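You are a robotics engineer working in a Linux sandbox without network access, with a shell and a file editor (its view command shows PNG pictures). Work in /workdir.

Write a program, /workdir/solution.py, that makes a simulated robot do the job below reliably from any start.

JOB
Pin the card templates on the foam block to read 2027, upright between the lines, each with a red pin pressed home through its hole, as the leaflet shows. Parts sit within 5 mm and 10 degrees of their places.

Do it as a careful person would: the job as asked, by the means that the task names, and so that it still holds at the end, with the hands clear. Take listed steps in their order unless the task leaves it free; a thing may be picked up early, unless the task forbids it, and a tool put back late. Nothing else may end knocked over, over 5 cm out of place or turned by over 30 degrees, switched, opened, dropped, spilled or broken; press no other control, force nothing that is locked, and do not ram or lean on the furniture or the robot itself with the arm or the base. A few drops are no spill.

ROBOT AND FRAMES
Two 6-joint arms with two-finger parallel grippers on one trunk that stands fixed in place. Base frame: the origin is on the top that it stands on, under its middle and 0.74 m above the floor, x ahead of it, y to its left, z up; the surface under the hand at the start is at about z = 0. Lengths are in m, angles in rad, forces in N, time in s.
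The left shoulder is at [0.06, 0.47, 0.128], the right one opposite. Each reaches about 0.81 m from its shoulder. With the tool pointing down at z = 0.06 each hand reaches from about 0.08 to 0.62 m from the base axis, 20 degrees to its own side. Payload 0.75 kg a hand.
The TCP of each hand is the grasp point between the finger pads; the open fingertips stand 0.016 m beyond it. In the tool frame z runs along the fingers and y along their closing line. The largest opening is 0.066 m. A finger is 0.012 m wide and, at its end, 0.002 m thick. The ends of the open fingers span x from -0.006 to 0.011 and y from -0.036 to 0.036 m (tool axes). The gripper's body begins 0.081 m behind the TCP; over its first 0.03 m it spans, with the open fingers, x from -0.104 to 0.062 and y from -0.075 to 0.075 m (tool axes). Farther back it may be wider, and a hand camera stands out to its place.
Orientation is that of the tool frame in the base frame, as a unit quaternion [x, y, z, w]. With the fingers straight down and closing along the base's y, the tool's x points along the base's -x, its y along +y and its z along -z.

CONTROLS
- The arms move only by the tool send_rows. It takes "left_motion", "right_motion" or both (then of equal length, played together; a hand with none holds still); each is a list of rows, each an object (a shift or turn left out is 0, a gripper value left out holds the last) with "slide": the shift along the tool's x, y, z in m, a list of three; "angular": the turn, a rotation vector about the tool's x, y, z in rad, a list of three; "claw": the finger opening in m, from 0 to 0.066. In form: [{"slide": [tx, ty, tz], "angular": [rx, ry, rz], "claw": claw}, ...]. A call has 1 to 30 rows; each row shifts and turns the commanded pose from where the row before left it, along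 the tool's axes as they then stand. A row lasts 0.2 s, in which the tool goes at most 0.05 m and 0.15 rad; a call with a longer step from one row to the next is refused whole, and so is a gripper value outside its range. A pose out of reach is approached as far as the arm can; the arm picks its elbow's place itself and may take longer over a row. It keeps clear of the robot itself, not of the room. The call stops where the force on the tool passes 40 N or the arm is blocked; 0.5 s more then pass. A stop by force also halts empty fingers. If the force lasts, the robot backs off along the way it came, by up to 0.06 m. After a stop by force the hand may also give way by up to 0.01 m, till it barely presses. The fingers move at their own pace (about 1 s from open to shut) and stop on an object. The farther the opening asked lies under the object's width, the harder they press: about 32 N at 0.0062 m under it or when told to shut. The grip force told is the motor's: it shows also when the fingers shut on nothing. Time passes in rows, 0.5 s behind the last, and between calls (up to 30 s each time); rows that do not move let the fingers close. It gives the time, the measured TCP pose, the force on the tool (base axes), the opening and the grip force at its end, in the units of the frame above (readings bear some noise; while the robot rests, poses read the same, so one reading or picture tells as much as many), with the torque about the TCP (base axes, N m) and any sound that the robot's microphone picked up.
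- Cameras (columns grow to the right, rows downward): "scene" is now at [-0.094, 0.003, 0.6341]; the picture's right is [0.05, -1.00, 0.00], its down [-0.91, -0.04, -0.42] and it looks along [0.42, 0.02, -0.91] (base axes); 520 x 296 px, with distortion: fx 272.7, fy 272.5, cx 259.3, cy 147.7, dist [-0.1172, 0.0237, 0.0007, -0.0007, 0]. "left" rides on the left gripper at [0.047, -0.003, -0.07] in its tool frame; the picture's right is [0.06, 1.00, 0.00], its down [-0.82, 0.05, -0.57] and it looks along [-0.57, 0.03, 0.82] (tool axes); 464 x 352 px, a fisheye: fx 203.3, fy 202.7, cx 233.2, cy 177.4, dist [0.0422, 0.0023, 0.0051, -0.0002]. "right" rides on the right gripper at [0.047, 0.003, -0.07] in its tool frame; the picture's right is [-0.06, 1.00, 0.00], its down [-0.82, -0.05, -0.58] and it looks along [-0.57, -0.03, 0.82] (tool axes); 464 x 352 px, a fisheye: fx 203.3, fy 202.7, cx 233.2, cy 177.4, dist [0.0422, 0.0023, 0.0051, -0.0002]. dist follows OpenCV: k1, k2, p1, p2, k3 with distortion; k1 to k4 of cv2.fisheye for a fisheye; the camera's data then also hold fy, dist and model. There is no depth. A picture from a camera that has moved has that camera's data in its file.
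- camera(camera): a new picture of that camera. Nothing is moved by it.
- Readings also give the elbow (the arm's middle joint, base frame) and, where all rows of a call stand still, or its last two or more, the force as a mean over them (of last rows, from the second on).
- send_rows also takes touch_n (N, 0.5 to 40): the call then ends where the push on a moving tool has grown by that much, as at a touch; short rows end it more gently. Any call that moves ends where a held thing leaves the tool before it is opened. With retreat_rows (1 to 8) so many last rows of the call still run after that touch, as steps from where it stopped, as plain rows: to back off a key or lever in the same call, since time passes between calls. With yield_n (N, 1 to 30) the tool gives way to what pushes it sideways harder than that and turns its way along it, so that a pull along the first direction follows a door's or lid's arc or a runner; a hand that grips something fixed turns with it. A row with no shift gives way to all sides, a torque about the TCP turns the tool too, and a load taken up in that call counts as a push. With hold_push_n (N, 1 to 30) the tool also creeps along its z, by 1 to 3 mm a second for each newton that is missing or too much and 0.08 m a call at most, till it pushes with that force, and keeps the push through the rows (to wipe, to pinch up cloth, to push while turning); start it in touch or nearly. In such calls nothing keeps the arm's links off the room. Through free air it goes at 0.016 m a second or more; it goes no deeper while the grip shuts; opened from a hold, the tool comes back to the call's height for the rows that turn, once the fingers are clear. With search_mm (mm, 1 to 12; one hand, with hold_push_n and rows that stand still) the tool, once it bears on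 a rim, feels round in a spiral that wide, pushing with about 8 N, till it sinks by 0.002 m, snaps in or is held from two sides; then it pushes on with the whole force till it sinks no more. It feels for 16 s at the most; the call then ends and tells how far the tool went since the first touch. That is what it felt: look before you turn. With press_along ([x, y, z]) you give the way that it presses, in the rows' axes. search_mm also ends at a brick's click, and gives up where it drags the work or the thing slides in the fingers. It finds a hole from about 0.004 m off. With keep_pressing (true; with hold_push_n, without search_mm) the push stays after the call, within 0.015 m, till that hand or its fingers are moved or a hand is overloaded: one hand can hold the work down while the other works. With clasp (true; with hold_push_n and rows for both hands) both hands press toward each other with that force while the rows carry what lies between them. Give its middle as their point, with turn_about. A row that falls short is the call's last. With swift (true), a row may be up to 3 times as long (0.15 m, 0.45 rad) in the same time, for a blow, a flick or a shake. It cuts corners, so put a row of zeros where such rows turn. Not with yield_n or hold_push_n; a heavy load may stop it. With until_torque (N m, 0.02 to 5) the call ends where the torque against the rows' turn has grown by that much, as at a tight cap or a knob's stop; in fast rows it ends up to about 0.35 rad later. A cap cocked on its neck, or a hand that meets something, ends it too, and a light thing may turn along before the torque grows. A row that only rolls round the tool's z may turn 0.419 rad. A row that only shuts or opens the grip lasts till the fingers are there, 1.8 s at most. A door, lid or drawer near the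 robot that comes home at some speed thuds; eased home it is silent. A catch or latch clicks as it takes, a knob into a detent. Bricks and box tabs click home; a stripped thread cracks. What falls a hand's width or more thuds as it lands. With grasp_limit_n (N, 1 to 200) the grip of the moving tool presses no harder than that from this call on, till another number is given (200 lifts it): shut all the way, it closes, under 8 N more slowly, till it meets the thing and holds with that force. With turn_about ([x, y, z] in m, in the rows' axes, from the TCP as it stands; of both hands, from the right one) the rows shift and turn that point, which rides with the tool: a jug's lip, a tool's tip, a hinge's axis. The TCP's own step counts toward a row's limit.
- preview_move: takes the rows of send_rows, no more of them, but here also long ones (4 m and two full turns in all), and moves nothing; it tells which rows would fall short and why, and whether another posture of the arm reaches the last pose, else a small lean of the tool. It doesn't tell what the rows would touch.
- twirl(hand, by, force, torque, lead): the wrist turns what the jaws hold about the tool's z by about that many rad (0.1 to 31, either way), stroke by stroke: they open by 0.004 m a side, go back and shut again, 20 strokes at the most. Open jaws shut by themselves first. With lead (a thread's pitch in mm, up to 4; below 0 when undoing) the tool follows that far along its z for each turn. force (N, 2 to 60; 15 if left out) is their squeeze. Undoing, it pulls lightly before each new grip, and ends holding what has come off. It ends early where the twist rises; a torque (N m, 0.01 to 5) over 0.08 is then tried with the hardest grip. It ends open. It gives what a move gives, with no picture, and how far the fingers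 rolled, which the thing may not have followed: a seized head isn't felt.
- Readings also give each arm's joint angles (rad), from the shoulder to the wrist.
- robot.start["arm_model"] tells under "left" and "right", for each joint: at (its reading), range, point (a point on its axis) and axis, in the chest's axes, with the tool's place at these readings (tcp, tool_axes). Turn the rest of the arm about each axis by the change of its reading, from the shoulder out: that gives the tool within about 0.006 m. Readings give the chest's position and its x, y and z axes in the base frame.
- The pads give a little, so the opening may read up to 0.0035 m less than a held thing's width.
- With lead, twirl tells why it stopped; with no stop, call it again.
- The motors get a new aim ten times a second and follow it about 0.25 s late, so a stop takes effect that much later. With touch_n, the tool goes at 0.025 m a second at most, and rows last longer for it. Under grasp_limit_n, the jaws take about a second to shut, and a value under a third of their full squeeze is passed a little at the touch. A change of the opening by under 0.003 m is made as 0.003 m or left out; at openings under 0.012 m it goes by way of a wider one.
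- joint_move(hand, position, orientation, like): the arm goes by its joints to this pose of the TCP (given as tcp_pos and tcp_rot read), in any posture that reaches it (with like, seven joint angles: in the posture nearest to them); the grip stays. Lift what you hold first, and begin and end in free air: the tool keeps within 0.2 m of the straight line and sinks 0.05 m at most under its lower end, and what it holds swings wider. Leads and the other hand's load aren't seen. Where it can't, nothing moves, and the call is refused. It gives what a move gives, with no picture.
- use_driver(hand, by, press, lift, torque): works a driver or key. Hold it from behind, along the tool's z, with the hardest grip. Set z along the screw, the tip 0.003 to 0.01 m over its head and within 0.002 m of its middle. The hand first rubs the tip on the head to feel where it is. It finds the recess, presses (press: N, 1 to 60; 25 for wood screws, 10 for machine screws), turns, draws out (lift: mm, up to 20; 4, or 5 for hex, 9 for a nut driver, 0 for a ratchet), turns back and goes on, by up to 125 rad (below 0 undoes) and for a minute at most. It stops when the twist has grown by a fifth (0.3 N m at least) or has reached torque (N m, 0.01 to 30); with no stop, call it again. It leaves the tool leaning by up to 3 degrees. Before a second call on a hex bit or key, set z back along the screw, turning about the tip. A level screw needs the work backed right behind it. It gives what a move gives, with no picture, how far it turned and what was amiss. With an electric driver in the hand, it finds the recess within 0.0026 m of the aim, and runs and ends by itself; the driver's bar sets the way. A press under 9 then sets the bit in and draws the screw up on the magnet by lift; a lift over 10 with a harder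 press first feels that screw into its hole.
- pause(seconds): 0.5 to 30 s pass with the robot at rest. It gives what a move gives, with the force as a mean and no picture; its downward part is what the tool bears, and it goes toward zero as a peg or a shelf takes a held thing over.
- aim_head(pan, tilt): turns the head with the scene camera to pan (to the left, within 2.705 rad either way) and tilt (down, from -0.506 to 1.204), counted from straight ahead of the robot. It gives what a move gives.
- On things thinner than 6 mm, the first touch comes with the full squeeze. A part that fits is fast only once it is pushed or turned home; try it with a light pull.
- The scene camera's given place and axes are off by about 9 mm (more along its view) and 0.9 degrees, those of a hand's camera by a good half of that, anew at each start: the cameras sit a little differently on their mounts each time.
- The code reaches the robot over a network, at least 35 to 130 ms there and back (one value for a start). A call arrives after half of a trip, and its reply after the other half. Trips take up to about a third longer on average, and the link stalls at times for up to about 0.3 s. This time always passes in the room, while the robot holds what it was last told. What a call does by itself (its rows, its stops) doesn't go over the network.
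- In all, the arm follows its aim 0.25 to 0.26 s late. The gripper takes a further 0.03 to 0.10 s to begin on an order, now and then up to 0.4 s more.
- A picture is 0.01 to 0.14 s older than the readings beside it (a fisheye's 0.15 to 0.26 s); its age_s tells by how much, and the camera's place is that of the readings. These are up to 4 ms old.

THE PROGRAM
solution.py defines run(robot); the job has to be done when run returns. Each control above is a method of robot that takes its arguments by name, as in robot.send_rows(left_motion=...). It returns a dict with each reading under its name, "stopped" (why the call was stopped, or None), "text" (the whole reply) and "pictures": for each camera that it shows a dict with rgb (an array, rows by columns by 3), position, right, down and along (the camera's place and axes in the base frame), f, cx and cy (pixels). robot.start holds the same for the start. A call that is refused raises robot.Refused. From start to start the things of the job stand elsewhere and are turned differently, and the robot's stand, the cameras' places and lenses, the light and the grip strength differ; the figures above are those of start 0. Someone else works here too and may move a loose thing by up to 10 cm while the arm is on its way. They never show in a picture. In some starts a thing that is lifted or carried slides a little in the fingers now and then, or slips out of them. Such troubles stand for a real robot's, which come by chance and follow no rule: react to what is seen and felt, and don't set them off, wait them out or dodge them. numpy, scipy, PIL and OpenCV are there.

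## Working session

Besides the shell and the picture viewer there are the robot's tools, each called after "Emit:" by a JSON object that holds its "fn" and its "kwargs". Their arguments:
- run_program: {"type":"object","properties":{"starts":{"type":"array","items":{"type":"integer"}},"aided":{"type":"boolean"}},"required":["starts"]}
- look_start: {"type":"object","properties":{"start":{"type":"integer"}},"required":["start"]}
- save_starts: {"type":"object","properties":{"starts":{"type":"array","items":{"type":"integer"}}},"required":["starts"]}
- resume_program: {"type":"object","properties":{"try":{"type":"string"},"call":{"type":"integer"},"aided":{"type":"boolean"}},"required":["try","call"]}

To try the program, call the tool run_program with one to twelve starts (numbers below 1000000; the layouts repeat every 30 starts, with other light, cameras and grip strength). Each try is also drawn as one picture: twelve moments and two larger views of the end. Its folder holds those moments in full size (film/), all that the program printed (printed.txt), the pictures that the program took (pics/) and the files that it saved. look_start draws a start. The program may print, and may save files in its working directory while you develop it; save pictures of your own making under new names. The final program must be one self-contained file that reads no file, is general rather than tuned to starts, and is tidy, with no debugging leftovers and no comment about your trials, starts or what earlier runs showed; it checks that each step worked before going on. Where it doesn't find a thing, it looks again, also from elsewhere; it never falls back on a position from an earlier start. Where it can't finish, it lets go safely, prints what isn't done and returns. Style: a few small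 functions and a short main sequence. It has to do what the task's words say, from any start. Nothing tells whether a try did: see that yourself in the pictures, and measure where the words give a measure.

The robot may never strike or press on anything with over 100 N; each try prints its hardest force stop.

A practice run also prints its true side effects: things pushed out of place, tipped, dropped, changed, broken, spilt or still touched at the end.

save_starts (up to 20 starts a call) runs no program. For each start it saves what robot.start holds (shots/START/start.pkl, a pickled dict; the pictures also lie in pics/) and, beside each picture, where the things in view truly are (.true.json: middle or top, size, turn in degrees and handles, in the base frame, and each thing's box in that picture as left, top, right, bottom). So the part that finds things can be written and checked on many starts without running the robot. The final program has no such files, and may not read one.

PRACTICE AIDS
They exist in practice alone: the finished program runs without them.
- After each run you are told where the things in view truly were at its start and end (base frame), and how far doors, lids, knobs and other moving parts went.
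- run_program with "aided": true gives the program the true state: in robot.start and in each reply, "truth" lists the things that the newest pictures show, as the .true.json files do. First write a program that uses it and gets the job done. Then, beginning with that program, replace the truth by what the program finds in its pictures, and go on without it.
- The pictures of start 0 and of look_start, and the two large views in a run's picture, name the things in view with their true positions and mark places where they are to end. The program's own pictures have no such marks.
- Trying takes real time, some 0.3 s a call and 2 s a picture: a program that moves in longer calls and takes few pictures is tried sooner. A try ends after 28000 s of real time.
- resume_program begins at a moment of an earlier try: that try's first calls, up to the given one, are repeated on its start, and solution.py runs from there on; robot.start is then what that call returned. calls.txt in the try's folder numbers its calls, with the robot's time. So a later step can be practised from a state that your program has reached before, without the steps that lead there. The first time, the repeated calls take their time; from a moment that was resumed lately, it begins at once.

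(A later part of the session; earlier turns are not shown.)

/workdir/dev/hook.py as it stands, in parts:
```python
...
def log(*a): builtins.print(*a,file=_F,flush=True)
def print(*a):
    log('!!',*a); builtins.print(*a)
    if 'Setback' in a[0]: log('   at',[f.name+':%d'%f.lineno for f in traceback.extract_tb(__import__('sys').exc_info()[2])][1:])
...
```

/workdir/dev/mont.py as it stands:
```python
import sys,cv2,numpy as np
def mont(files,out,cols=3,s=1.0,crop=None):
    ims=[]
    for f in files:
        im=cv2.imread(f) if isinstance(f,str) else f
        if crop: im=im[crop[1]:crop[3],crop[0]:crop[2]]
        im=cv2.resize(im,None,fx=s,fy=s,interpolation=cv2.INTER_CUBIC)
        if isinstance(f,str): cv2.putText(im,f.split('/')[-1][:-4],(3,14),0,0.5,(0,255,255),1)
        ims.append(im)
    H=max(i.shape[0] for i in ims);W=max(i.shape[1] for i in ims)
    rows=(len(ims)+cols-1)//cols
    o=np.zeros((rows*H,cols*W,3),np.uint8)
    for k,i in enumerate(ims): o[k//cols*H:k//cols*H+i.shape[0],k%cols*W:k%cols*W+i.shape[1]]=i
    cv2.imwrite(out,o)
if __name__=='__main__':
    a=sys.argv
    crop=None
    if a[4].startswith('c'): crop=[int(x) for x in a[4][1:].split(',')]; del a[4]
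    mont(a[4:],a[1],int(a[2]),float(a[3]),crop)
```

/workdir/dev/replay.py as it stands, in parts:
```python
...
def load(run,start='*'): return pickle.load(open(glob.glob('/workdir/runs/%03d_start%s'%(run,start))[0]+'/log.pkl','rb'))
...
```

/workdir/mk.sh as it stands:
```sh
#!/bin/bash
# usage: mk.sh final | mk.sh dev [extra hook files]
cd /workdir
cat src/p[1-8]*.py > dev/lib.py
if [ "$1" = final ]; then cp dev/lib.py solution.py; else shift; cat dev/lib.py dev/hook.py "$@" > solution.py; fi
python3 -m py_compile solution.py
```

```bash
cd /workdir && cat src/p3* && cat dev/q7.py dev/hook.py
```

```text
# ---------------------------------------------------------------- pictures

FINE, COARSE, NARROW = (4, 2.5, 1.5, 1.5), (9, 6, 4, 2.5, 2, 1.5), 4
KNOWN = spread(0.001, 0.001, 0.01, 0.01)


def sample(image, pixels):
    return map_coordinates(image, [pixels[..., 1], pixels[..., 0]], order=1, cval=np.nan)


def picture_pose(picture):
    axes = np.array([picture["right"], picture["down"], picture["along"]], float).T
    return frame(1000 * np.array(picture["position"]), Rotation.from_matrix(axes).as_rotvec())


def shifts(half, step):
    """Level twists on a grid, from which to start a fit."""
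    return np.pad(lattice(half, (step, step)), ((0, 0), (3, 1)))


def find_edges(shape, image, pixels, across, is_line, reach):
    """How far outward of each pixel the edge or dark line lies, whether one should show, and whether it does.

    The thin lines need not show: a bright light washes them out. A wide search ignores them.
    """
    steps = np.arange(-reach - 2.5, reach + 2.6, 0.5)
    cut = sample(image, pixels[:, None] + steps[:, None] * unit(across)[:, None])
    if reach > NARROW:
        cut = np.where(np.isnan(cut), np.nan, grey_closing(np.nan_to_num(cut), (1, 9)))
    edge = (cut[:, 1:-7] + cut[:, 2:-6] + cut[:, 3:-5] - cut[:, 5:-3] - cut[:, 6:-2] - cut[:, 7:-1]) / 3
    sides = cut[:, :-8], cut[:, 8:]
    line = (sides[0] + sides[1]) / 2 - cut[:, 4:-4]
    steps, response = steps[4:-4], np.where(is_line[:, None], line, edge)
    rows, merit = np.arange(len(pixels)), shape.merit(response, sides[0])
    peak = (response >= np.roll(response, 1, 1)) & (response >= np.roll(response, -1, 1))
    best = np.nan_to_num(merit * (0.01 + peak) * (1 - 0.3 * (steps / reach) ** 2))[:, 1:-1].argmax(1) + 1
    a, b, c = (response[rows, best + i] for i in (-1, 0, 1))
    offset = steps[best] + 0.5 * np.clip((c - a) / np.maximum(2 * (2 * b - a - c), 1e-6), -1, 1)
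    seen, merit = np.isfinite(offset), merit[rows, best]
    strong = np.percentile(merit[seen & ~is_line], 85) if (seen & ~is_line).any() else 0
    even = np.abs(sides[0] - sides[1])[rows, best] < 0.8 * b
    found = seen & np.where(is_line, even & (b > 8), (merit > 0.3 * strong) & (b > 12))
    return np.nan_to_num(offset), np.where(is_line, found, seen), found


class Head:
    """The scene camera: its given pose, and what is known of the error in that."""

    def __init__(self, picture):
        self.given = picture_pose(picture)
        self.error, self.cov = np.zeros(6), spread(1, 1, 9, 15)

    def camera(self, error):
        return twisted(self.given, error), np.eye(6)


class View:
    """A picture, with the head or arm that carries its camera."""

    def __init__(self, picture, owner):
        self.lens, self.owner, self.rgb, self.masks = picture, owner, picture["rgb"].astype("float32"), {}

    @property
    def camera(self):
        return self.owner.camera(self.owner.error)[0]

    def hide_fingers(self, borders, camera):
        """Leave out what lies within these borders or outside the lens's circle."""
        mask = np.ones(self.rgb.shape[:2], "uint8")
        cv2.circle(mask, (int(self.lens["cx"]), int(self.lens["cy"])), mask.shape[1] // 2 - 5, 0, -1)
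        for border in borders:
            points = np.linspace(border, np.roll(border, -1, 0), 8, axis=1).reshape(-1, 3)
            cv2.fillPoly(mask, [self.pixels(points, camera).round().astype("int32")], 1)
        self.masks["fingers"] = cv2.dilate(mask, np.ones((3, 3)))

    def hide_load(self, points, camera):
        self.masks["load"] = np.zeros(self.rgb.shape[:2], "uint8")
        for pixel in self.pixels(points, camera).round().astype(int).tolist():
            cv2.circle(self.masks["load"], pixel, 7, 1, -1)

    def image(self, shape):
        return np.where(sum(self.masks.get(name, 0) for name in shape.HIDDEN_BY), np.nan, shape.colour(self.rgb))

    def pixels(self, points, camera=None):
        x, y, z = np.moveaxis(placed(inverse(self.camera if camera is None else camera), points), -1, 0)
        k, radius = self.lens["dist"], np.hypot(x, y) + 1e-9
        if self.lens["model"] == "fisheye":
            angle = np.arctan2(radius, z)
            scale = angle * np.polyval([*k[::-1], 1], np.minimum(angle ** 2, 2)) / radius
            u, v = x * scale, y * scale
        else:
            x, y = x / z, y / z
            r2 = np.minimum(x * x + y * y, 2)
            scale = np.polyval([k[4], k[1], k[0], 1], r2)
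            u = x * scale + 2 * k[2] * x * y + k[3] * (r2 + 2 * x * x)
            v = y * scale + 2 * k[3] * x * y + k[2] * (r2 + 2 * y * y)
        return np.stack([self.lens["f"] * u + self.lens["cx"], self.lens["fy"] * v + self.lens["cy"]], -1)

    def from_above(self, image, centre, half, step=1.0):
        """The image redrawn on the level plane through centre, with each cell's place."""
        x, y = np.meshgrid(*(np.arange(-h, h + 0.1, step) for h in half), indexing="ij")
        places = centre + np.stack([x, y, 0 * x], -1)
        return np.nan_to_num(sample(image, self.pixels(places))), places

    def behind(self, point, height):
        """The place at this height that shows where the point does."""
        ray = point - self.camera[:3, 3]
        return point + ray * (height - point[2]) / ray[2]

    def trace(self, shape, pose, camera, reach):
        """The shape as it would show: points, normals, which are lines, pixels, pixels per mm outward."""
        eye = placed(inverse(pose), camera[:3, 3])
        edges, lines = shape.outline(eye), shape.dark_lines(eye, reach)
        points, normals = (np.vstack(part) for part in zip(edges, lines))
        points, normals = placed(pose, points), normals @ pose[:3, :3].T
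        pixels = self.pixels(points, camera)
        across = 10 * (self.pixels(points + 0.1 * normals, camera) - pixels)
        return points, normals, np.arange(len(points)) >= len(edges[0]), pixels, across

    def settle(self, shape, guess, prior, change, reaches, held):
        """Draw an outline onto the edges near it; change holds the twist, the camera's error and the blur."""
        image = self.image(shape)
        for reach in reaches:
            pose = twisted(guess, change[:6])
            camera, basis = self.owner.camera(self.owner.error + change[6:-1])
            points, normals, is_line, pixels, across = self.trace(shape, pose, camera, reach)
            offset, seen, found = find_edges(shape, image, pixels, across, is_line, reach)
            by_pose, by_camera = (np.c_[np.cross(points - origin[:3, 3], normals), normals]
                                  * np.linalg.norm(across, axis=1)[:, None] for origin in (pose, camera))
            slope = np.c_[by_pose, -by_camera @ basis * (not held), ~is_line]
            wanted = offset + slope[:, :-1] @ change[:-1]
            for scale in np.linspace(0.6, 0.2, 5) * reach:
                weight = found / (1 + ((wanted - slope @ change) / scale) ** 2) / (0.35 * reach) ** 2
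                information = prior + slope.T @ (slope * weight[:, None])
                change = np.linalg.solve(information, slope.T @ (weight * wanted))
        matched, surprise = (found & (np.abs(wanted - slope @ change) < 0.7)).sum(), change @ prior @ change
        match = matched / max(seen.sum(), len(seen) / 5, 12) * (surprise < 60)
        return matched - surprise / 2, match, change, information

    def fit(self, shape, guess, doubt, reaches=FINE, starts=np.zeros((1, 6)), least=0.5, held=False):
        """Fit a shape's outline and return its pose, or None if too little of it is there.

        The camera's error is refined in the same go, unless the thing moves with the camera.
        """
        owner = self.owner
        prior = np.linalg.inv(block_diag(doubt, owner.cov, [[0.2 ** 2]]))
        tries = [self.settle(shape, guess, prior, np.pad(start, (0, len(prior) - 6)), reaches, held)
                 for start in starts]
        _, self.match, change, information = max(tries, key=lambda result: result[0])
        if self.match < least:
            return None
        cov = np.linalg.inv(information)
        self.doubt, owner.cov, owner.error = cov[:6, :6], cov[6:-1, 6:-1], owner.error + change[6:-1]
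        return twisted(guess, change[:6])

    def expect(self, shape, *where, **options):
        """Fit a shape that has to be there."""
        pose = self.fit(shape, *where, **options)
        if pose is None:
            raise Trouble(f"the {shape.name} is not seen where it should be")
        return pose

    def slide(self, shape, guess, moves):
        """The guess, moved to where the shape's outline has the most contrast."""
        image = self.image(shape)
        points, _, _, _, across = self.trace(shape, guess, self.camera, np.inf)
        pixels, step = self.pixels(points + moves[:, None]), 2.5 * unit(across)
        contrast = np.nan_to_num(sample(image, pixels - step) - sample(image, pixels + step))
        return shifted(guess, moves[np.clip(contrast, -50, 50).mean(1).argmax()])
from replay import *
import lib,time
L=load(23,11)
class Stop(Exception): pass
def fake(bench,arm,shape,pose,grip,width): raise Stop(arm,grip,width)
def txt(t): return 'h%d l%d'%(np.arctan2(t[0,1],-t[1,1])/DEG,np.arccos(-t[2,2])/DEG)
def mk(foam,k):
    b=bench_of(L,0); b.misses=0; b.foam=foam; b.pinned=k
    b.arms=b.left,b.right=[view(L,[i for i,l in enumerate(L) if l['state'].get('side')==s][0]).owner for s in ('left','right')]
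    return b
def plan(b,shape,pose,goals):
    ch=b.choose; rec=[]
    def c(ways,p): rec.append(ch(ways,p)); return rec[-1]
    b.choose=c; lib.pick=fake
    try: lift(b,shape,pose,goals)
    except Stop: pass
    finally: del b.choose
    arm,(t,),_,grip,w,goal=rec[-1]
    return goal,'%s w%d %s>%s t%d r%d'%(arm.side[0],w,txt(pose@grip),txt(t),tilt_of(goal)/DEG,min(arm.room(t),arm.room(raised(t,40)),arm.room(pose@grip),99))
if __name__=='__main__':
  for c in [(131,0),(131,50),(131,-50),(181,0),(181,50),(231,-100),(231,50),(231,100)]:
    foam=frame((*c,53)); t0=time.time(); out=[]
    for k,r in enumerate([(114,182),(10,182),(10,258),(114,258)]):
        b=mk(foam,k); pose=foam@frame((*r,-35))
        goals=[raised(b.slot,abs(t)/2)@frame(turn=(0,t*DEG,0)) for t in (0,4,-4,8,-8,12,-12)]+b.spare_places
        g,s=plan(b,b.card,pose,goals)
        if g[2,3]<28: s+=' RELAY%s '%(inverse(foam)@g)[:2,3].astype(int)+plan(b,b.card,g,goals)[1]
        w=b.choose(pin_ways(b,[yawed(placed(foam,(22,-270+28*k,-39.5)),h*DEG) for h in (-25,-50,0,-75)],STANDING_GRIPS),'')
        l=next(b.suited(pin_ways(b,[p@LYING_PIN.AXIS for p in b.spare_places],LYING_GRIPS)),None)
        out.append(s+' | pin '+txt(w[1][0])+'>'+txt(w[1][1])+' | lying '+('-' if l is None else txt(l[1][0])+'>'+txt(l[1][1])))
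    print(c,'%.0fs'%(time.time()-t0)); print('   '+'\n   '.join(out),flush=True)


# ---- dev hooks
import re, pickle, time, copy, os, builtins, traceback
np.set_printoptions(precision=1, suppress=True, linewidth=200)
LOG=[]
_F=open('log.txt','w')
def log(*a): builtins.print(*a,file=_F,flush=True)
def print(*a):
    log('!!',*a); builtins.print(*a)
    if 'Setback' in a[0]: log('   at',[f.name+':%d'%f.lineno for f in traceback.extract_tb(__import__('sys').exc_info()[2])][1:])
def show(p):
    if p is None: return 'None'
    e=Rotation.from_matrix(p[:3,:3]).as_euler('xyz',degrees=True)
    return '(%.1f %.1f %.1f | %.1f %.1f %.1f)'%(*p[:3,3],*e)
def sname(s): return s.name if isinstance(s,Card) else type(s).__name__
def overlay(view,shape,pose,col):
    if not hasattr(view,'im'): view.im=cv2.resize(view.lens['rgb'][...,::-1],None,fx=2,fy=2,interpolation=cv2.INTER_CUBIC)
    px=view.trace(shape,pose,view.camera,1.5)[3]
    for u in np.round((px+0.5)*2-0.5).astype(int):
        if 0<=u[0]<view.im.shape[1] and 0<=u[1]<view.im.shape[0]: view.im[u[1],u[0]]=col
_vinit=View.__init__
def vinit(s,p,o):
    _vinit(s,p,o); s.n=len(LOG); st={k:copy.deepcopy(v) for k,v in o.__dict__.items() if k not in('robot','reply','load')}
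    LOG.append(dict(pic=p,state=st,fits=[],truth=TRUTH[0],call=SPY[0].n,foam=BENCH[0].foam,pinned=BENCH[0].pinned,reply={k:v for k,v in getattr(o,'reply',{}).items() if k not in('pictures','truth','arm_model')}))
View.__init__=vinit
_fit=View.fit
def fit(s,shape,guess,doubt,*a,**k):
    s.match=0; before=s.camera; r=_fit(s,shape,guess,doubt,*a,**k)
    LOG[s.n]['fits'].append((sname(shape),guess,doubt,a,k,r,s.match))
    d=twist_between(before,s.camera)
    log('    v%d %s %s m=%.2f %s cam %s %s'%(s.n,getattr(s.owner,'side','h')[0],sname(shape),s.match,show(r) if r is not None else 'NONE '+show(guess),d[:3]/DEG,d[3:]))
    overlay(s,shape,guess if r is None else r,(255,0,255) if r is None else (0,255,0)); cv2.imwrite('v%03d.jpg'%s.n,s.im,[1,88])
    return r
View.fit=fit
TRUTH=[None]; SPY=[None]; BENCH=[None]
class Spy:
    def __init__(s,robot): s.r=robot; s.start=robot.start; s.Refused=robot.Refused; TRUTH[0]=robot.start.get('truth'); s.n=0; s.clock=0
    def __getattr__(s,name):
        def call(**k):
            r=getattr(s.r,name)(**k); s.n+=1; s.clock=r.get('clock',s.clock)
            if name=='camera': TRUTH[0]=r.get('truth')
            t=' '.join(l for l in r['text'].split('\n') if not re.match(r"(clock|chest|head pan|(left|right)_|(left|right) joints allow)",l)).strip()
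            if r.get('stopped') or (t and name=='send_rows' and t!='heard: snap'): log('  #%d'%s.n,t[:200])
            return r
        return call
def truth(*names):
    T=TRUTH[0] or []; b=[t for t in T if 'block' in t['name']]
    L=['%s %s %d %d'%(t['name'].split()[-1],np.round(np.array(t['centre'])*1000).astype(int),t['yaw'],t['tilt']) for t in T if any(n in t['name'] for n in names)]
    if L: log('     true','; '.join(L))
SENDS=[]
_send=Arm.send
def send(s,aims,*a,**k):
    try: return _send(s,aims,*a,**k)
    finally: SENDS.append(dict(side=s.side,n=s.robot.n,aim=aims[-1],joints=s.joints,F=s.read('ft_force'),pose=s.pose,opening=s.opening,load=s.load and s.load.name,text=s.reply['stopped']))
Arm.send=send
_binit=Bench.__init__
def binit(s,r): BENCH[0]=s; _binit(s,r)
Bench.__init__=binit
def wrap(owner,name,before=None,after=None):
    f=owner[name] if isinstance(owner,dict) else getattr(owner,name)
    def g(*a,**k):
        if before: before(*a,**k)
        r=f(*a,**k)
        if after: after(r,*a,**k)
        return r
    owner.__setitem__(name,g) if isinstance(owner,dict) else setattr(owner,name,g)
G=globals()
def tool_txt(t):
    z=-t[:3,2]; return 'h%d l%d'%(np.arctan2(-t[0,1]*-1,t[1,1]*-1)/DEG,np.arccos(z[2])/DEG)
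STATE={}
wrap(G,'lay_card',lambda b: log('SLOT',b.pinned,'call',SPY[0].n,'t %.0f'%SPY[0].clock))
wrap(G,'find_card',after=lambda r,b:(log('  found card',show(inverse(b.foam)@r)),truth('card','block') if b.setbacks else 0))
wrap(G,'find_pin',after=lambda r,b:(log('  found',sname(r[0]),show(inverse(b.foam)@r[1])),truth('pin','block') if b.setbacks or r[0] is not PIN else 0))
def _pick(b,arm,shape,pose,grip,width): STATE['grip']=grip; log('  pick',arm.side,sname(shape),'w',width,tool_txt(pose@grip),'call',SPY[0].n)
wrap(G,'pick',_pick)
wrap(Arm,'grip',lambda s,shape,pose,w: log('  miss',tip_of(s.pose)-tip_of(pose@STATE['grip']),'F',s.read('ft_force')),lambda r,s,*a: log('  grip %.1f'%s.opening,s.read('grasp_force')))
def _ml(r,arm,*a):
    d=inverse(STATE['held'])@arm.held
    if np.linalg.norm(d[:3,3])>1.5 or tilt_of(d)>2.5*DEG or abs(yaw_of(d))>2.5*DEG: log('  inhand shift',show(d),'%.1f'%arm.opening)
def _mp(r,arm,*a):
    p=arm.pose@arm.held; log('  two-view',show(inverse(STATE['held'])@arm.held),'tip',p[:3,3]-BENCH[0].hole,'tilt %.1f'%(tilt_of(p)/DEG),[t['tilt'] for t in TRUTH[0] or [] if 'pin' in t['name'] and t['centre'][2]>.066])
wrap(G,'measure_load',lambda arm,*a: STATE.update(held=arm.held),_ml)
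wrap(G,'measure_pin',lambda arm,*a: STATE.update(held=arm.held),_mp)
wrap(G,'place_card',lambda b,arm,goal: log('  place tilt %.0f'%(tilt_of(goal)/DEG),tool_txt(goal@inverse(arm.held)),'call',SPY[0].n))
def _lw(r,b,pose,tol):
    d=placed(pose,b.card.hole)-b.hole
    if tol<2.9 and np.linalg.norm(d)<40: log(' RESULT card',b.pinned,d[:2],'yaw %.1f'%(yaw_of(inverse(b.slot)@pose)/DEG),r)
wrap(G,'lies_well',after=_lw)
def _pr(r,s,force,*a):
    at=placed(s.pose,s.held[:3,3])-BENCH[0].hole; STATE['push'].append('%d:%s%.0f%s'%(force,at if force in(3,0) else '%.1f/'%at[2],s.read('ft_force')[2],'*'*('snap' in s.reply['text'])))
wrap(Arm,'press',after=_pr)
wrap(G,'press_pin',lambda b: STATE.update(push=[tool_txt(b.right.pose),str(placed(b.right.pose,b.right.held[:3,3])-b.hole)]),lambda r,b: log('  push',' '.join(STATE['push']),r))
wrap(Bench,'set_down',lambda b,arm,places: log('  set_down',arm.side,arm.load.name,show(inverse(b.foam)@places[0]),'call',SPY[0].n))
wrap(G,'pin_card',after=lambda r,b,laid: log(' RESULT pin',b.pinned-1,LOG[-1]['fits'][-1][5][:3,3]-placed(b.foam,HOLES[b.pinned-1]),'m %.2f'%LOG[-1]['fits'][-1][6]))
wrap(G,'straighten',after=lambda r,b,card,slot: log(' RESULT final',card.name,show(inverse(slot)@LOG[-1]['fits'][-1][5]),'m %.2f'%LOG[-1]['fits'][-1][6],'call',SPY[0].n))
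_run=run
def run(robot):
    t=time.process_time(); SPY[0]=Spy(robot)
    try: _run(SPY[0])
    finally:
        pickle.dump(LOG,open('log.pkl','wb')); pickle.dump(SENDS,open('sends.pkl','wb')); log('END cpu',round(time.process_time()-t),'views',len(LOG),'t %.0f'%SPY[0].clock)
```

View /workdir/start0/pics/000_scene.png

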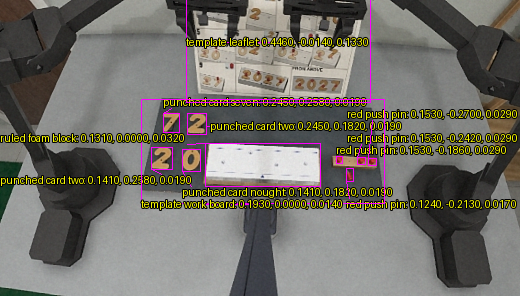

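```bash
cd /workdir && ./mk.sh dev && cd dev && python3 q7.py; cat replay.py; ls ../runs | tail -15
```

```text
(131, 0) 4s
   l w44 h0 l19>h0 l19 t0 r59 | pin h-25 l29>h-35 l29 | lying h90 l35>h-34 l54
   l w44 h0 l19>h0 l19 t0 r32 | pin h-25 l29>h-35 l29 | lying h90 l35>h-34 l54
   l w44 h0 l19>h0 l19 t0 r29 | pin h-25 l29>h-35 l29 | lying h90 l35>h-34 l54
   l w14 h90 l19>h90 l23 t11 r17 | pin h-25 l29>h-35 l29 | lying h90 l35>h-34 l54
(131, 50) 3s
   l w44 h0 l19>h0 l19 t0 r71 | pin h-25 l40>h-34 l40 | lying h90 l35>h-34 l54
   l w44 h0 l19>h0 l19 t0 r44 | pin h-25 l29>h-35 l29 | lying h90 l35>h-34 l54
   l w44 h0 l19>h0 l19 t0 r41 | pin h-25 l29>h-35 l29 | lying h90 l35>h-34 l54
   l w46 h0 l19>h0 l19 t0 r35 | pin h-25 l29>h-35 l29 | lying h90 l35>h-34 l54
(131, -50) 5s
   l w44 h0 l19>h0 l19 t0 r47 | pin h-25 l29>h-35 l29 | lying h90 l35>h-34 l54
   l w44 h0 l19>h0 l19 t0 r20 | pin h-25 l29>h-35 l29 | lying h90 l35>h-34 l54
   l w14 h90 l19>h90 l23 t11 r18 | pin h-25 l29>h-35 l29 | lying h90 l35>h-34 l54
   l w14 h90 l19>h90 l19 t0 r84 RELAY[100   0] r w14 h-26 l19>h-26 l19 t0 r55 | pin h-25 l29>h-35 l29 | lying h90 l35>h-34 l54
(181, 0) 3s
   l w44 h0 l19>h0 l19 t0 r99 | pin h-25 l29>h-35 l29 | lying h90 l35>h-34 l54
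   l w44 h0 l19>h0 l19 t0 r81 | pin h-25 l29>h-35 l29 | lying h90 l35>h-34 l54
   l w44 h0 l19>h0 l19 t0 r33 | pin h-25 l29>h-35 l29 | lying h90 l35>h-34 l54
   l w14 h90 l19>h90 l19 t0 r25 | pin h-25 l29>h-35 l29 | lying h90 l35>h-34 l54
(181, 50) 3s
   l w44 h0 l19>h0 l19 t0 r91 | pin h-25 l29>h-64 l30 | lying h90 l35>h-34 l54
   l w44 h0 l19>h0 l19 t0 r93 | pin h-25 l29>h-35 l29 | lying h90 l35>h-34 l54
   l w44 h0 l19>h0 l19 t0 r77 | pin h-25 l29>h-35 l29 | lying h90 l35>h-34 l54
   l w14 h90 l19>h90 l19 t0 r37 | pin h-25 l29>h-35 l29 | lying h90 l35>h-34 l54
(231, -100) 4s
   l w44 h0 l19>h0 l19 t0 r36 | pin h-25 l29>h-35 l29 | lying h90 l35>h-34 l54
   l w58 h90 l19>h90 l19 t0 r56 | pin h-25 l29>h-35 l29 | lying h90 l35>h-34 l54
   l w58 h90 l26>h90 l26 t0 r39 | pin h-25 l29>h-35 l29 | lying h90 l35>h-34 l54
   l w14 h90 l34>h90 l34 t7 r16 | pin h-25 l29>h-35 l29 | lying h90 l35>h-34 l54
(231, 50) 6s
   l w44 h0 l19>h0 l19 t0 r83 | pin h-25 l29>h-64 l30 | lying -
   l w44 h0 l19>h0 l19 t0 r99 | pin h-25 l29>h-50 l29 | lying h90 l35>h-34 l54
   l w44 h0 l19>h0 l19 t0 r56 | pin h-25 l29>h-35 l29 | lying h90 l35>h-34 l54
   l w14 h90 l19>h90 l19 t0 r86 | pin h-25 l29>h-35 l29 | lying h90 l35>h-34 l54
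(231, 100) 7s
   l w44 h0 l19>h0 l19 t0 r63 | pin h-25 l40>h-78 l40 | lying -
   l w44 h0 l19>h0 l19 t0 r86 | pin h-25 l29>h-64 l30 | lying h90 l35>h-49 l54
   l w44 h0 l19>h0 l19 t0 r46 | pin h-25 l29>h-35 l29 | lying h90 l35>h-34 l54
   l w14 h90 l19>h90 l19 t0 r98 | pin h-25 l29>h-35 l29 | lying h90 l35>h-34 l54
import sys,pickle,glob,copy; sys.path.insert(0,'/workdir/dev')
from lib import *
from mont import mont
np.set_printoptions(precision=2,suppress=True,linewidth=200)
def load(run,start='*'): return pickle.load(open(glob.glob('/workdir/runs/%03d_start%s'%(run,start))[0]+'/log.pkl','rb'))
def view(L,i):
    st=L[i]['state']; o=object.__new__(Head if 'given' in st else Arm); o.__dict__.update(copy.deepcopy(st)); o.reply=L[i]['reply']; o.load=None
    v=View(L[i]['pic'],o)
    if 'given' not in st:
        v.hide_fingers(Fingers(o.opening).borders,o.mount)
        f=L[i]['fits']
        if o.held is not None and abs(o.opening-o.width)<3 and f and f[-1][0] in '027' and f[-1][4].get('held'): v.hide_load(placed(o.held,DIGITS[L[i]['pinned']].points),o.mount)
    return v
def bench_of(L,i):
    b=object.__new__(Bench); b.foam=L[i].get('foam'); b.pinned=L[i].get('pinned',0); b.setbacks=0; return b
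def show(p):
    if p is None: return 'None'
    return '(%.1f %.1f %.1f | %.1f %.1f %.1f)'%(*p[:3,3],*Rotation.from_matrix(p[:3,:3]).as_euler('xyz',degrees=True))
def crop(v,items,half=36,s=6,centre=None):
    cam=v.camera; px=[v.trace(sh,p,cam,1.5)[3] for sh,p in items]
    c=np.round(px[0].mean(0) if centre is None else centre).astype(int)-half
    im=cv2.warpAffine(v.lens['rgb'][...,::-1].copy(),np.array([[s,0,-c[0]*s],[0,s,-c[1]*s]],float),(2*half*s,)*2,flags=cv2.INTER_CUBIC)
    for q,col in zip(px,[(0,255,0),(255,255,0),(255,0,255)]):
        for u in np.round((q-c)*s).astype(int): cv2.circle(im,tuple(u.tolist()),1 if s>3 else 0,col,-1)
    return im
031_start121
031_start122
031_start123
037_start1004
037_start1013
037_start1016
037_start1031
037_start1035
037_start1038
037_start1044
037_start1052
037_start1058
037_start1063
037_start1072
037_start119
```

```bash
cd /workdir && grep -v "^    v" runs/037_start1058/log.txt | sed -n '/SLOT 3/,$p' | cut -c1-220 | head -50
```

```text
SLOT 3 call 303 t 454
  found card (113.0 254.6 -35.0 | 0.0 0.0 -0.2)
  pick left 7 w 14 h90 l20 call 311
  miss [ 0.5 -0.1  1.4] F [ 0.8 -1.4  2.5]
  grip 13.5 8.5
  set_down left 7 (100.0 0.0 -42.0 | 0.0 0.0 -0.0) call 325
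  found card (103.2 -1.9 -42.0 | 0.0 0.0 -0.4)
  pick right 7 w 14 h90 l9 call 341
  miss [-0.5  0.9  1.9] F [0.  3.4 8.6]
  grip 13.5 9.0
  place tilt 0 h90 l7 call 357
  #359 stopped in row 2 (right hand): the held thing left the tool; the commanded pose is now the measured one
!! Setback with 3 digits pinned: stopped in row 2 (right hand): the held thing left the tool; the commanded pose is now the measured one.
   at ['work:1289', 'g:1370', 'lay_card:1052', 'g:1370', 'place_card:1019', 'travel:651', 'drive:631', 'send:1360', 'send:622']
SLOT 3 call 370 t 586
!! Setback with 3 digits pinned: no loose 7 is in sight.
   at ['work:1289', 'g:1370', 'lay_card:1040', 'g:1370', 'find_card:1008']
SLOT 3 call 466 t 758
!! Setback with 3 digits pinned: no loose 7 is in sight.
   at ['work:1289', 'g:1370', 'lay_card:1040', 'g:1370', 'find_card:1008']
SLOT 3 call 585 t 975
!! Setback with 3 digits pinned: no loose 7 is in sight.
   at ['work:1289', 'g:1370', 'lay_card:1040', 'g:1370', 'find_card:1008']
SLOT 3 call 678 t 1150
!! Setback with 3 digits pinned: no loose 7 is in sight.
   at ['work:1289', 'g:1370', 'lay_card:1040', 'g:1370', 'find_card:1008']
SLOT 3 call 767 t 1314
!! Setback with 3 digits pinned: no loose 7 is in sight.
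   at ['work:1289', 'g:1370', 'lay_card:1040', 'g:1370', 'find_card:1008']
SLOT 3 call 868 t 1498
  found card (27.5 -133.6 -33.3 | -39.7 -2.9 17.8)
!! Setback with 3 digits pinned: no hand can get to the 7.
   at ['work:1289', 'g:1370', 'lay_card:1047', 'lift:954', 'take:948', 'choose:817']
SLOT 3 call 952 t 1654
!! Setback with 3 digits pinned: no loose 7 is in sight.
   at ['work:1289', 'g:1370', 'lay_card:1040', 'g:1370', 'find_card:1008']
!! Not done: the digits 7 are not pinned.
END cpu 176 views 295 t 1810
```

```bash
cd /workdir && for d in runs/028_* runs/031_* runs/037_*; do s=${d##*start}; echo -n "$d L$((s%30)): "; grep -E "RESULT card|place tilt|set_down|Setback|SLOT" $d/log.txt | awk '/SLOT/{printf " |"} /place tilt/{printf " t%s",$3} /set_down/{printf " SD"} /Setback/{printf " !!"} /RESULT card/{ if ($NF=="False") {gsub(/RESULT card [0-9]/,""); gsub(/ +/," "); printf "%s",$0}}' | cut -c1-200; echo; done | grep -v '^$'
```

```text
runs/028_start100 L10:  | t0 | t0 | t0 | t4
runs/028_start101 L11:  | t0 | t0 | t12 !! | | SD t0
runs/028_start102 L12:  | t0 | t0 | t0 | SD t0
runs/028_start103 L13:  | t0 | t0 | t0 | SD t0
runs/028_start104 L14:  | t0 | t0 | t0 | t12
runs/028_start105 L15:  | t0 | t0 | t0 | t0
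runs/028_start106 L16:  | t0 | t0 | t0 | t8 [-0.1 2.2] yaw -1.3 False t0
runs/028_start107 L17:  | t0 | t0 | t0 | t12
runs/028_start108 L18:  | t0 | t0 | t0 | t0
runs/028_start109 L19:  | t0 | t0 | t0 | t12 !! SD !! SD SD !! SD SD !! SD SD !! SD SD !! SD SD !! SD SD !! SD SD SD SD
runs/028_start110 L20:  | t0 | t0 [-0.6 1.3] yaw 9.0 False t0 | t0 | t8
runs/028_start120 L0:  | t0 | t0 | t0 | SD t0 SD
runs/031_start111 L21:  | t0 | t0 | t0 [-1.6 0.8] yaw 5.8 False t0 | t0
runs/031_start112 L22:  | t0 | t0 | t0 | t0
runs/031_start113 L23:  | t0 | t0 | t0 | t0
runs/031_start114 L24:  | t0 | t0 | t0 | t0 [1.5 1.4] yaw 0.8 False t0 !! | [-1.1 4.8] yaw -0.7 False t0
runs/031_start115 L25:  | t0 | t0 | t0 | t0 [-0.3 1.9] yaw 1.3 False t0
runs/031_start116 L26:  | t0 [-1.9 -0.8] yaw 0.1 False t0 | t0 | t0 | t0 [0.1 2.2] yaw 0.8 False t0
runs/031_start117 L27:  | t0 | t0 | t0 | t12
runs/031_start118 L28:  | t0 | t0 | t0 | t0
runs/031_start119 L29: 
runs/031_start121 L1:  | t0 | t0 | t0 | SD t0
runs/031_start122 L2:  | t0 | t0 | t0 | t4 [-1.3 1.7] yaw 2.6 False t0
runs/031_start123 L3:  | t0 !! | | t0 | t0 | t12
runs/037_start1004 L14:  | t0 | t0 | t0 | t12
runs/037_start1013 L23:  | t0 | t0 | t0 | t0
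runs/037_start1016 L26:  | t0 | t0 | t0 | t0
runs/037_start1031 L11:  | t0 | t0 | t12 !! SD | t0 | SD t0
runs/037_start1035 L15:  | t0 | t0 | t0 | t0 [-0.2 -2.5] yaw -0.1 False t0
runs/037_start1038 L18:  | t0 | t0 [ 1.3 -0.2] yaw -6.2 False t0 | t0 | t0
runs/037_start1044 L24:  | t0 | t0 | t0 | t0
runs/037_start1052 L2:  | t0 | t0 | t0 | t0
runs/037_start1058 L8:  | t0 | t0 | t12 !! SD | t0 | SD t0 !! | !! | !! | !! | !! | !! | !! | !!
runs/037_start1063 L13:  | t0 | t0 | t0 | t12 !! SD | t0
runs/037_start1072 L22:  | t0 | t0 | t0 | t0
runs/037_start119 L29:  | t0 | t0 | t0 | t0
```

```bash
cd /workdir && python3 - <<'E'
import glob,re,numpy as np
R={}
for d in glob.glob('runs/02[8]_*')+glob.glob('runs/03[17]_*'):
    k=None
    for l in open(d+'/log.txt'):
        if l.startswith('SLOT'): k=int(l.split()[1]); first=True
        m=re.match(r'  found card \((\S+) (\S+) (\S+) \| \S+ \S+ (\S+)\)',l)
        if m and first:
            first=False; R.setdefault(k,[]).append([float(x) for x in m.groups()])
for k,v in R.items():
    v=np.array(v); v=v[abs(v[:,2]+35)<2]; print(k,len(v),v.mean(0).round(1),v.std(0).round(1),v.min(0),v.max(0))
E
python3 - <<'E'
import json,glob,numpy as np
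for s in (0,1,8,10,25):
    t=json.load(open(glob.glob(f'/workdir/shots/{s}/pics/*scene.true.json')[0]))
    T=t if isinstance(t,list) else t.get('things',t)
    print(s,[(x['name'][-6:],x['centre'],x['yaw']) for x in T if 'card' in x['name'] or 'block' in x['name']])
E
```

```text
0 35 [114.6 180.7 -35.   -0.3] [0.8 1.1 0.  0.2] [113.  178.6 -35.1  -0.9] [117.5 183.2 -34.9   0.2]
1 35 [ 9.600e+00  1.815e+02 -3.500e+01  1.000e-01] [0.8 0.8 0.  0.3] [  7.1 180.  -35.1  -0.4] [ 11.  183.6 -34.9   0.8]
2 35 [ 1.120e+01  2.581e+02 -3.500e+01 -2.000e-01] [0.9 0.8 0.1 0.2] [  9.3 257.  -35.1  -0.6] [ 13.1 260.3 -34.9   0.3]
3 36 [111.1 244.6 -35.    0.5] [14.2 63.9  0.3  2.9] [  27.5 -133.6  -35.1   -0.3] [115.6 257.7 -33.3  17.8]
0 [('rd two', [0.245, 0.182, 0.019], -90.0), ('nought', [0.141, 0.182, 0.019], -90.0), ('rd two', [0.141, 0.258, 0.019], -90.0), (' seven', [0.245, 0.258, 0.019], -90.0), (' block', [0.131, 0.0, 0.032], -90.0)]
1 [('rd two', [0.245, 0.182, 0.019], -90.0), ('nought', [0.141, 0.182, 0.019], -90.0), ('rd two', [0.141, 0.258, 0.019], -90.0), (' seven', [0.245, 0.258, 0.019], -90.0), (' block', [0.131, 0.0, 0.032], -90.0)]
8 [('rd two', [0.245, 0.132, 0.019], -90.0), ('nought', [0.141, 0.132, 0.019], -90.0), ('rd two', [0.141, 0.208, 0.019], -90.0), (' seven', [0.245, 0.208, 0.019], -90.0), (' block', [0.131, -0.05, 0.032], -90.0)]
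10 [('rd two', [0.345, 0.082, 0.019], -90.0), ('nought', [0.241, 0.082, 0.019], -90.0), ('rd two', [0.241, 0.158, 0.019], -90.0), (' seven', [0.345, 0.158, 0.019], -90.0), (' block', [0.231, -0.1, 0.032], -90.0)]
25 [('rd two', [0.345, 0.232, 0.019], -90.0), ('nought', [0.241, 0.232, 0.019], -90.0), ('rd two', [0.241, 0.308, 0.019], -90.0), (' seven', [0.345, 0.308, 0.019], -90.0), (' block', [0.231, 0.05, 0.032], -90.0)]
```

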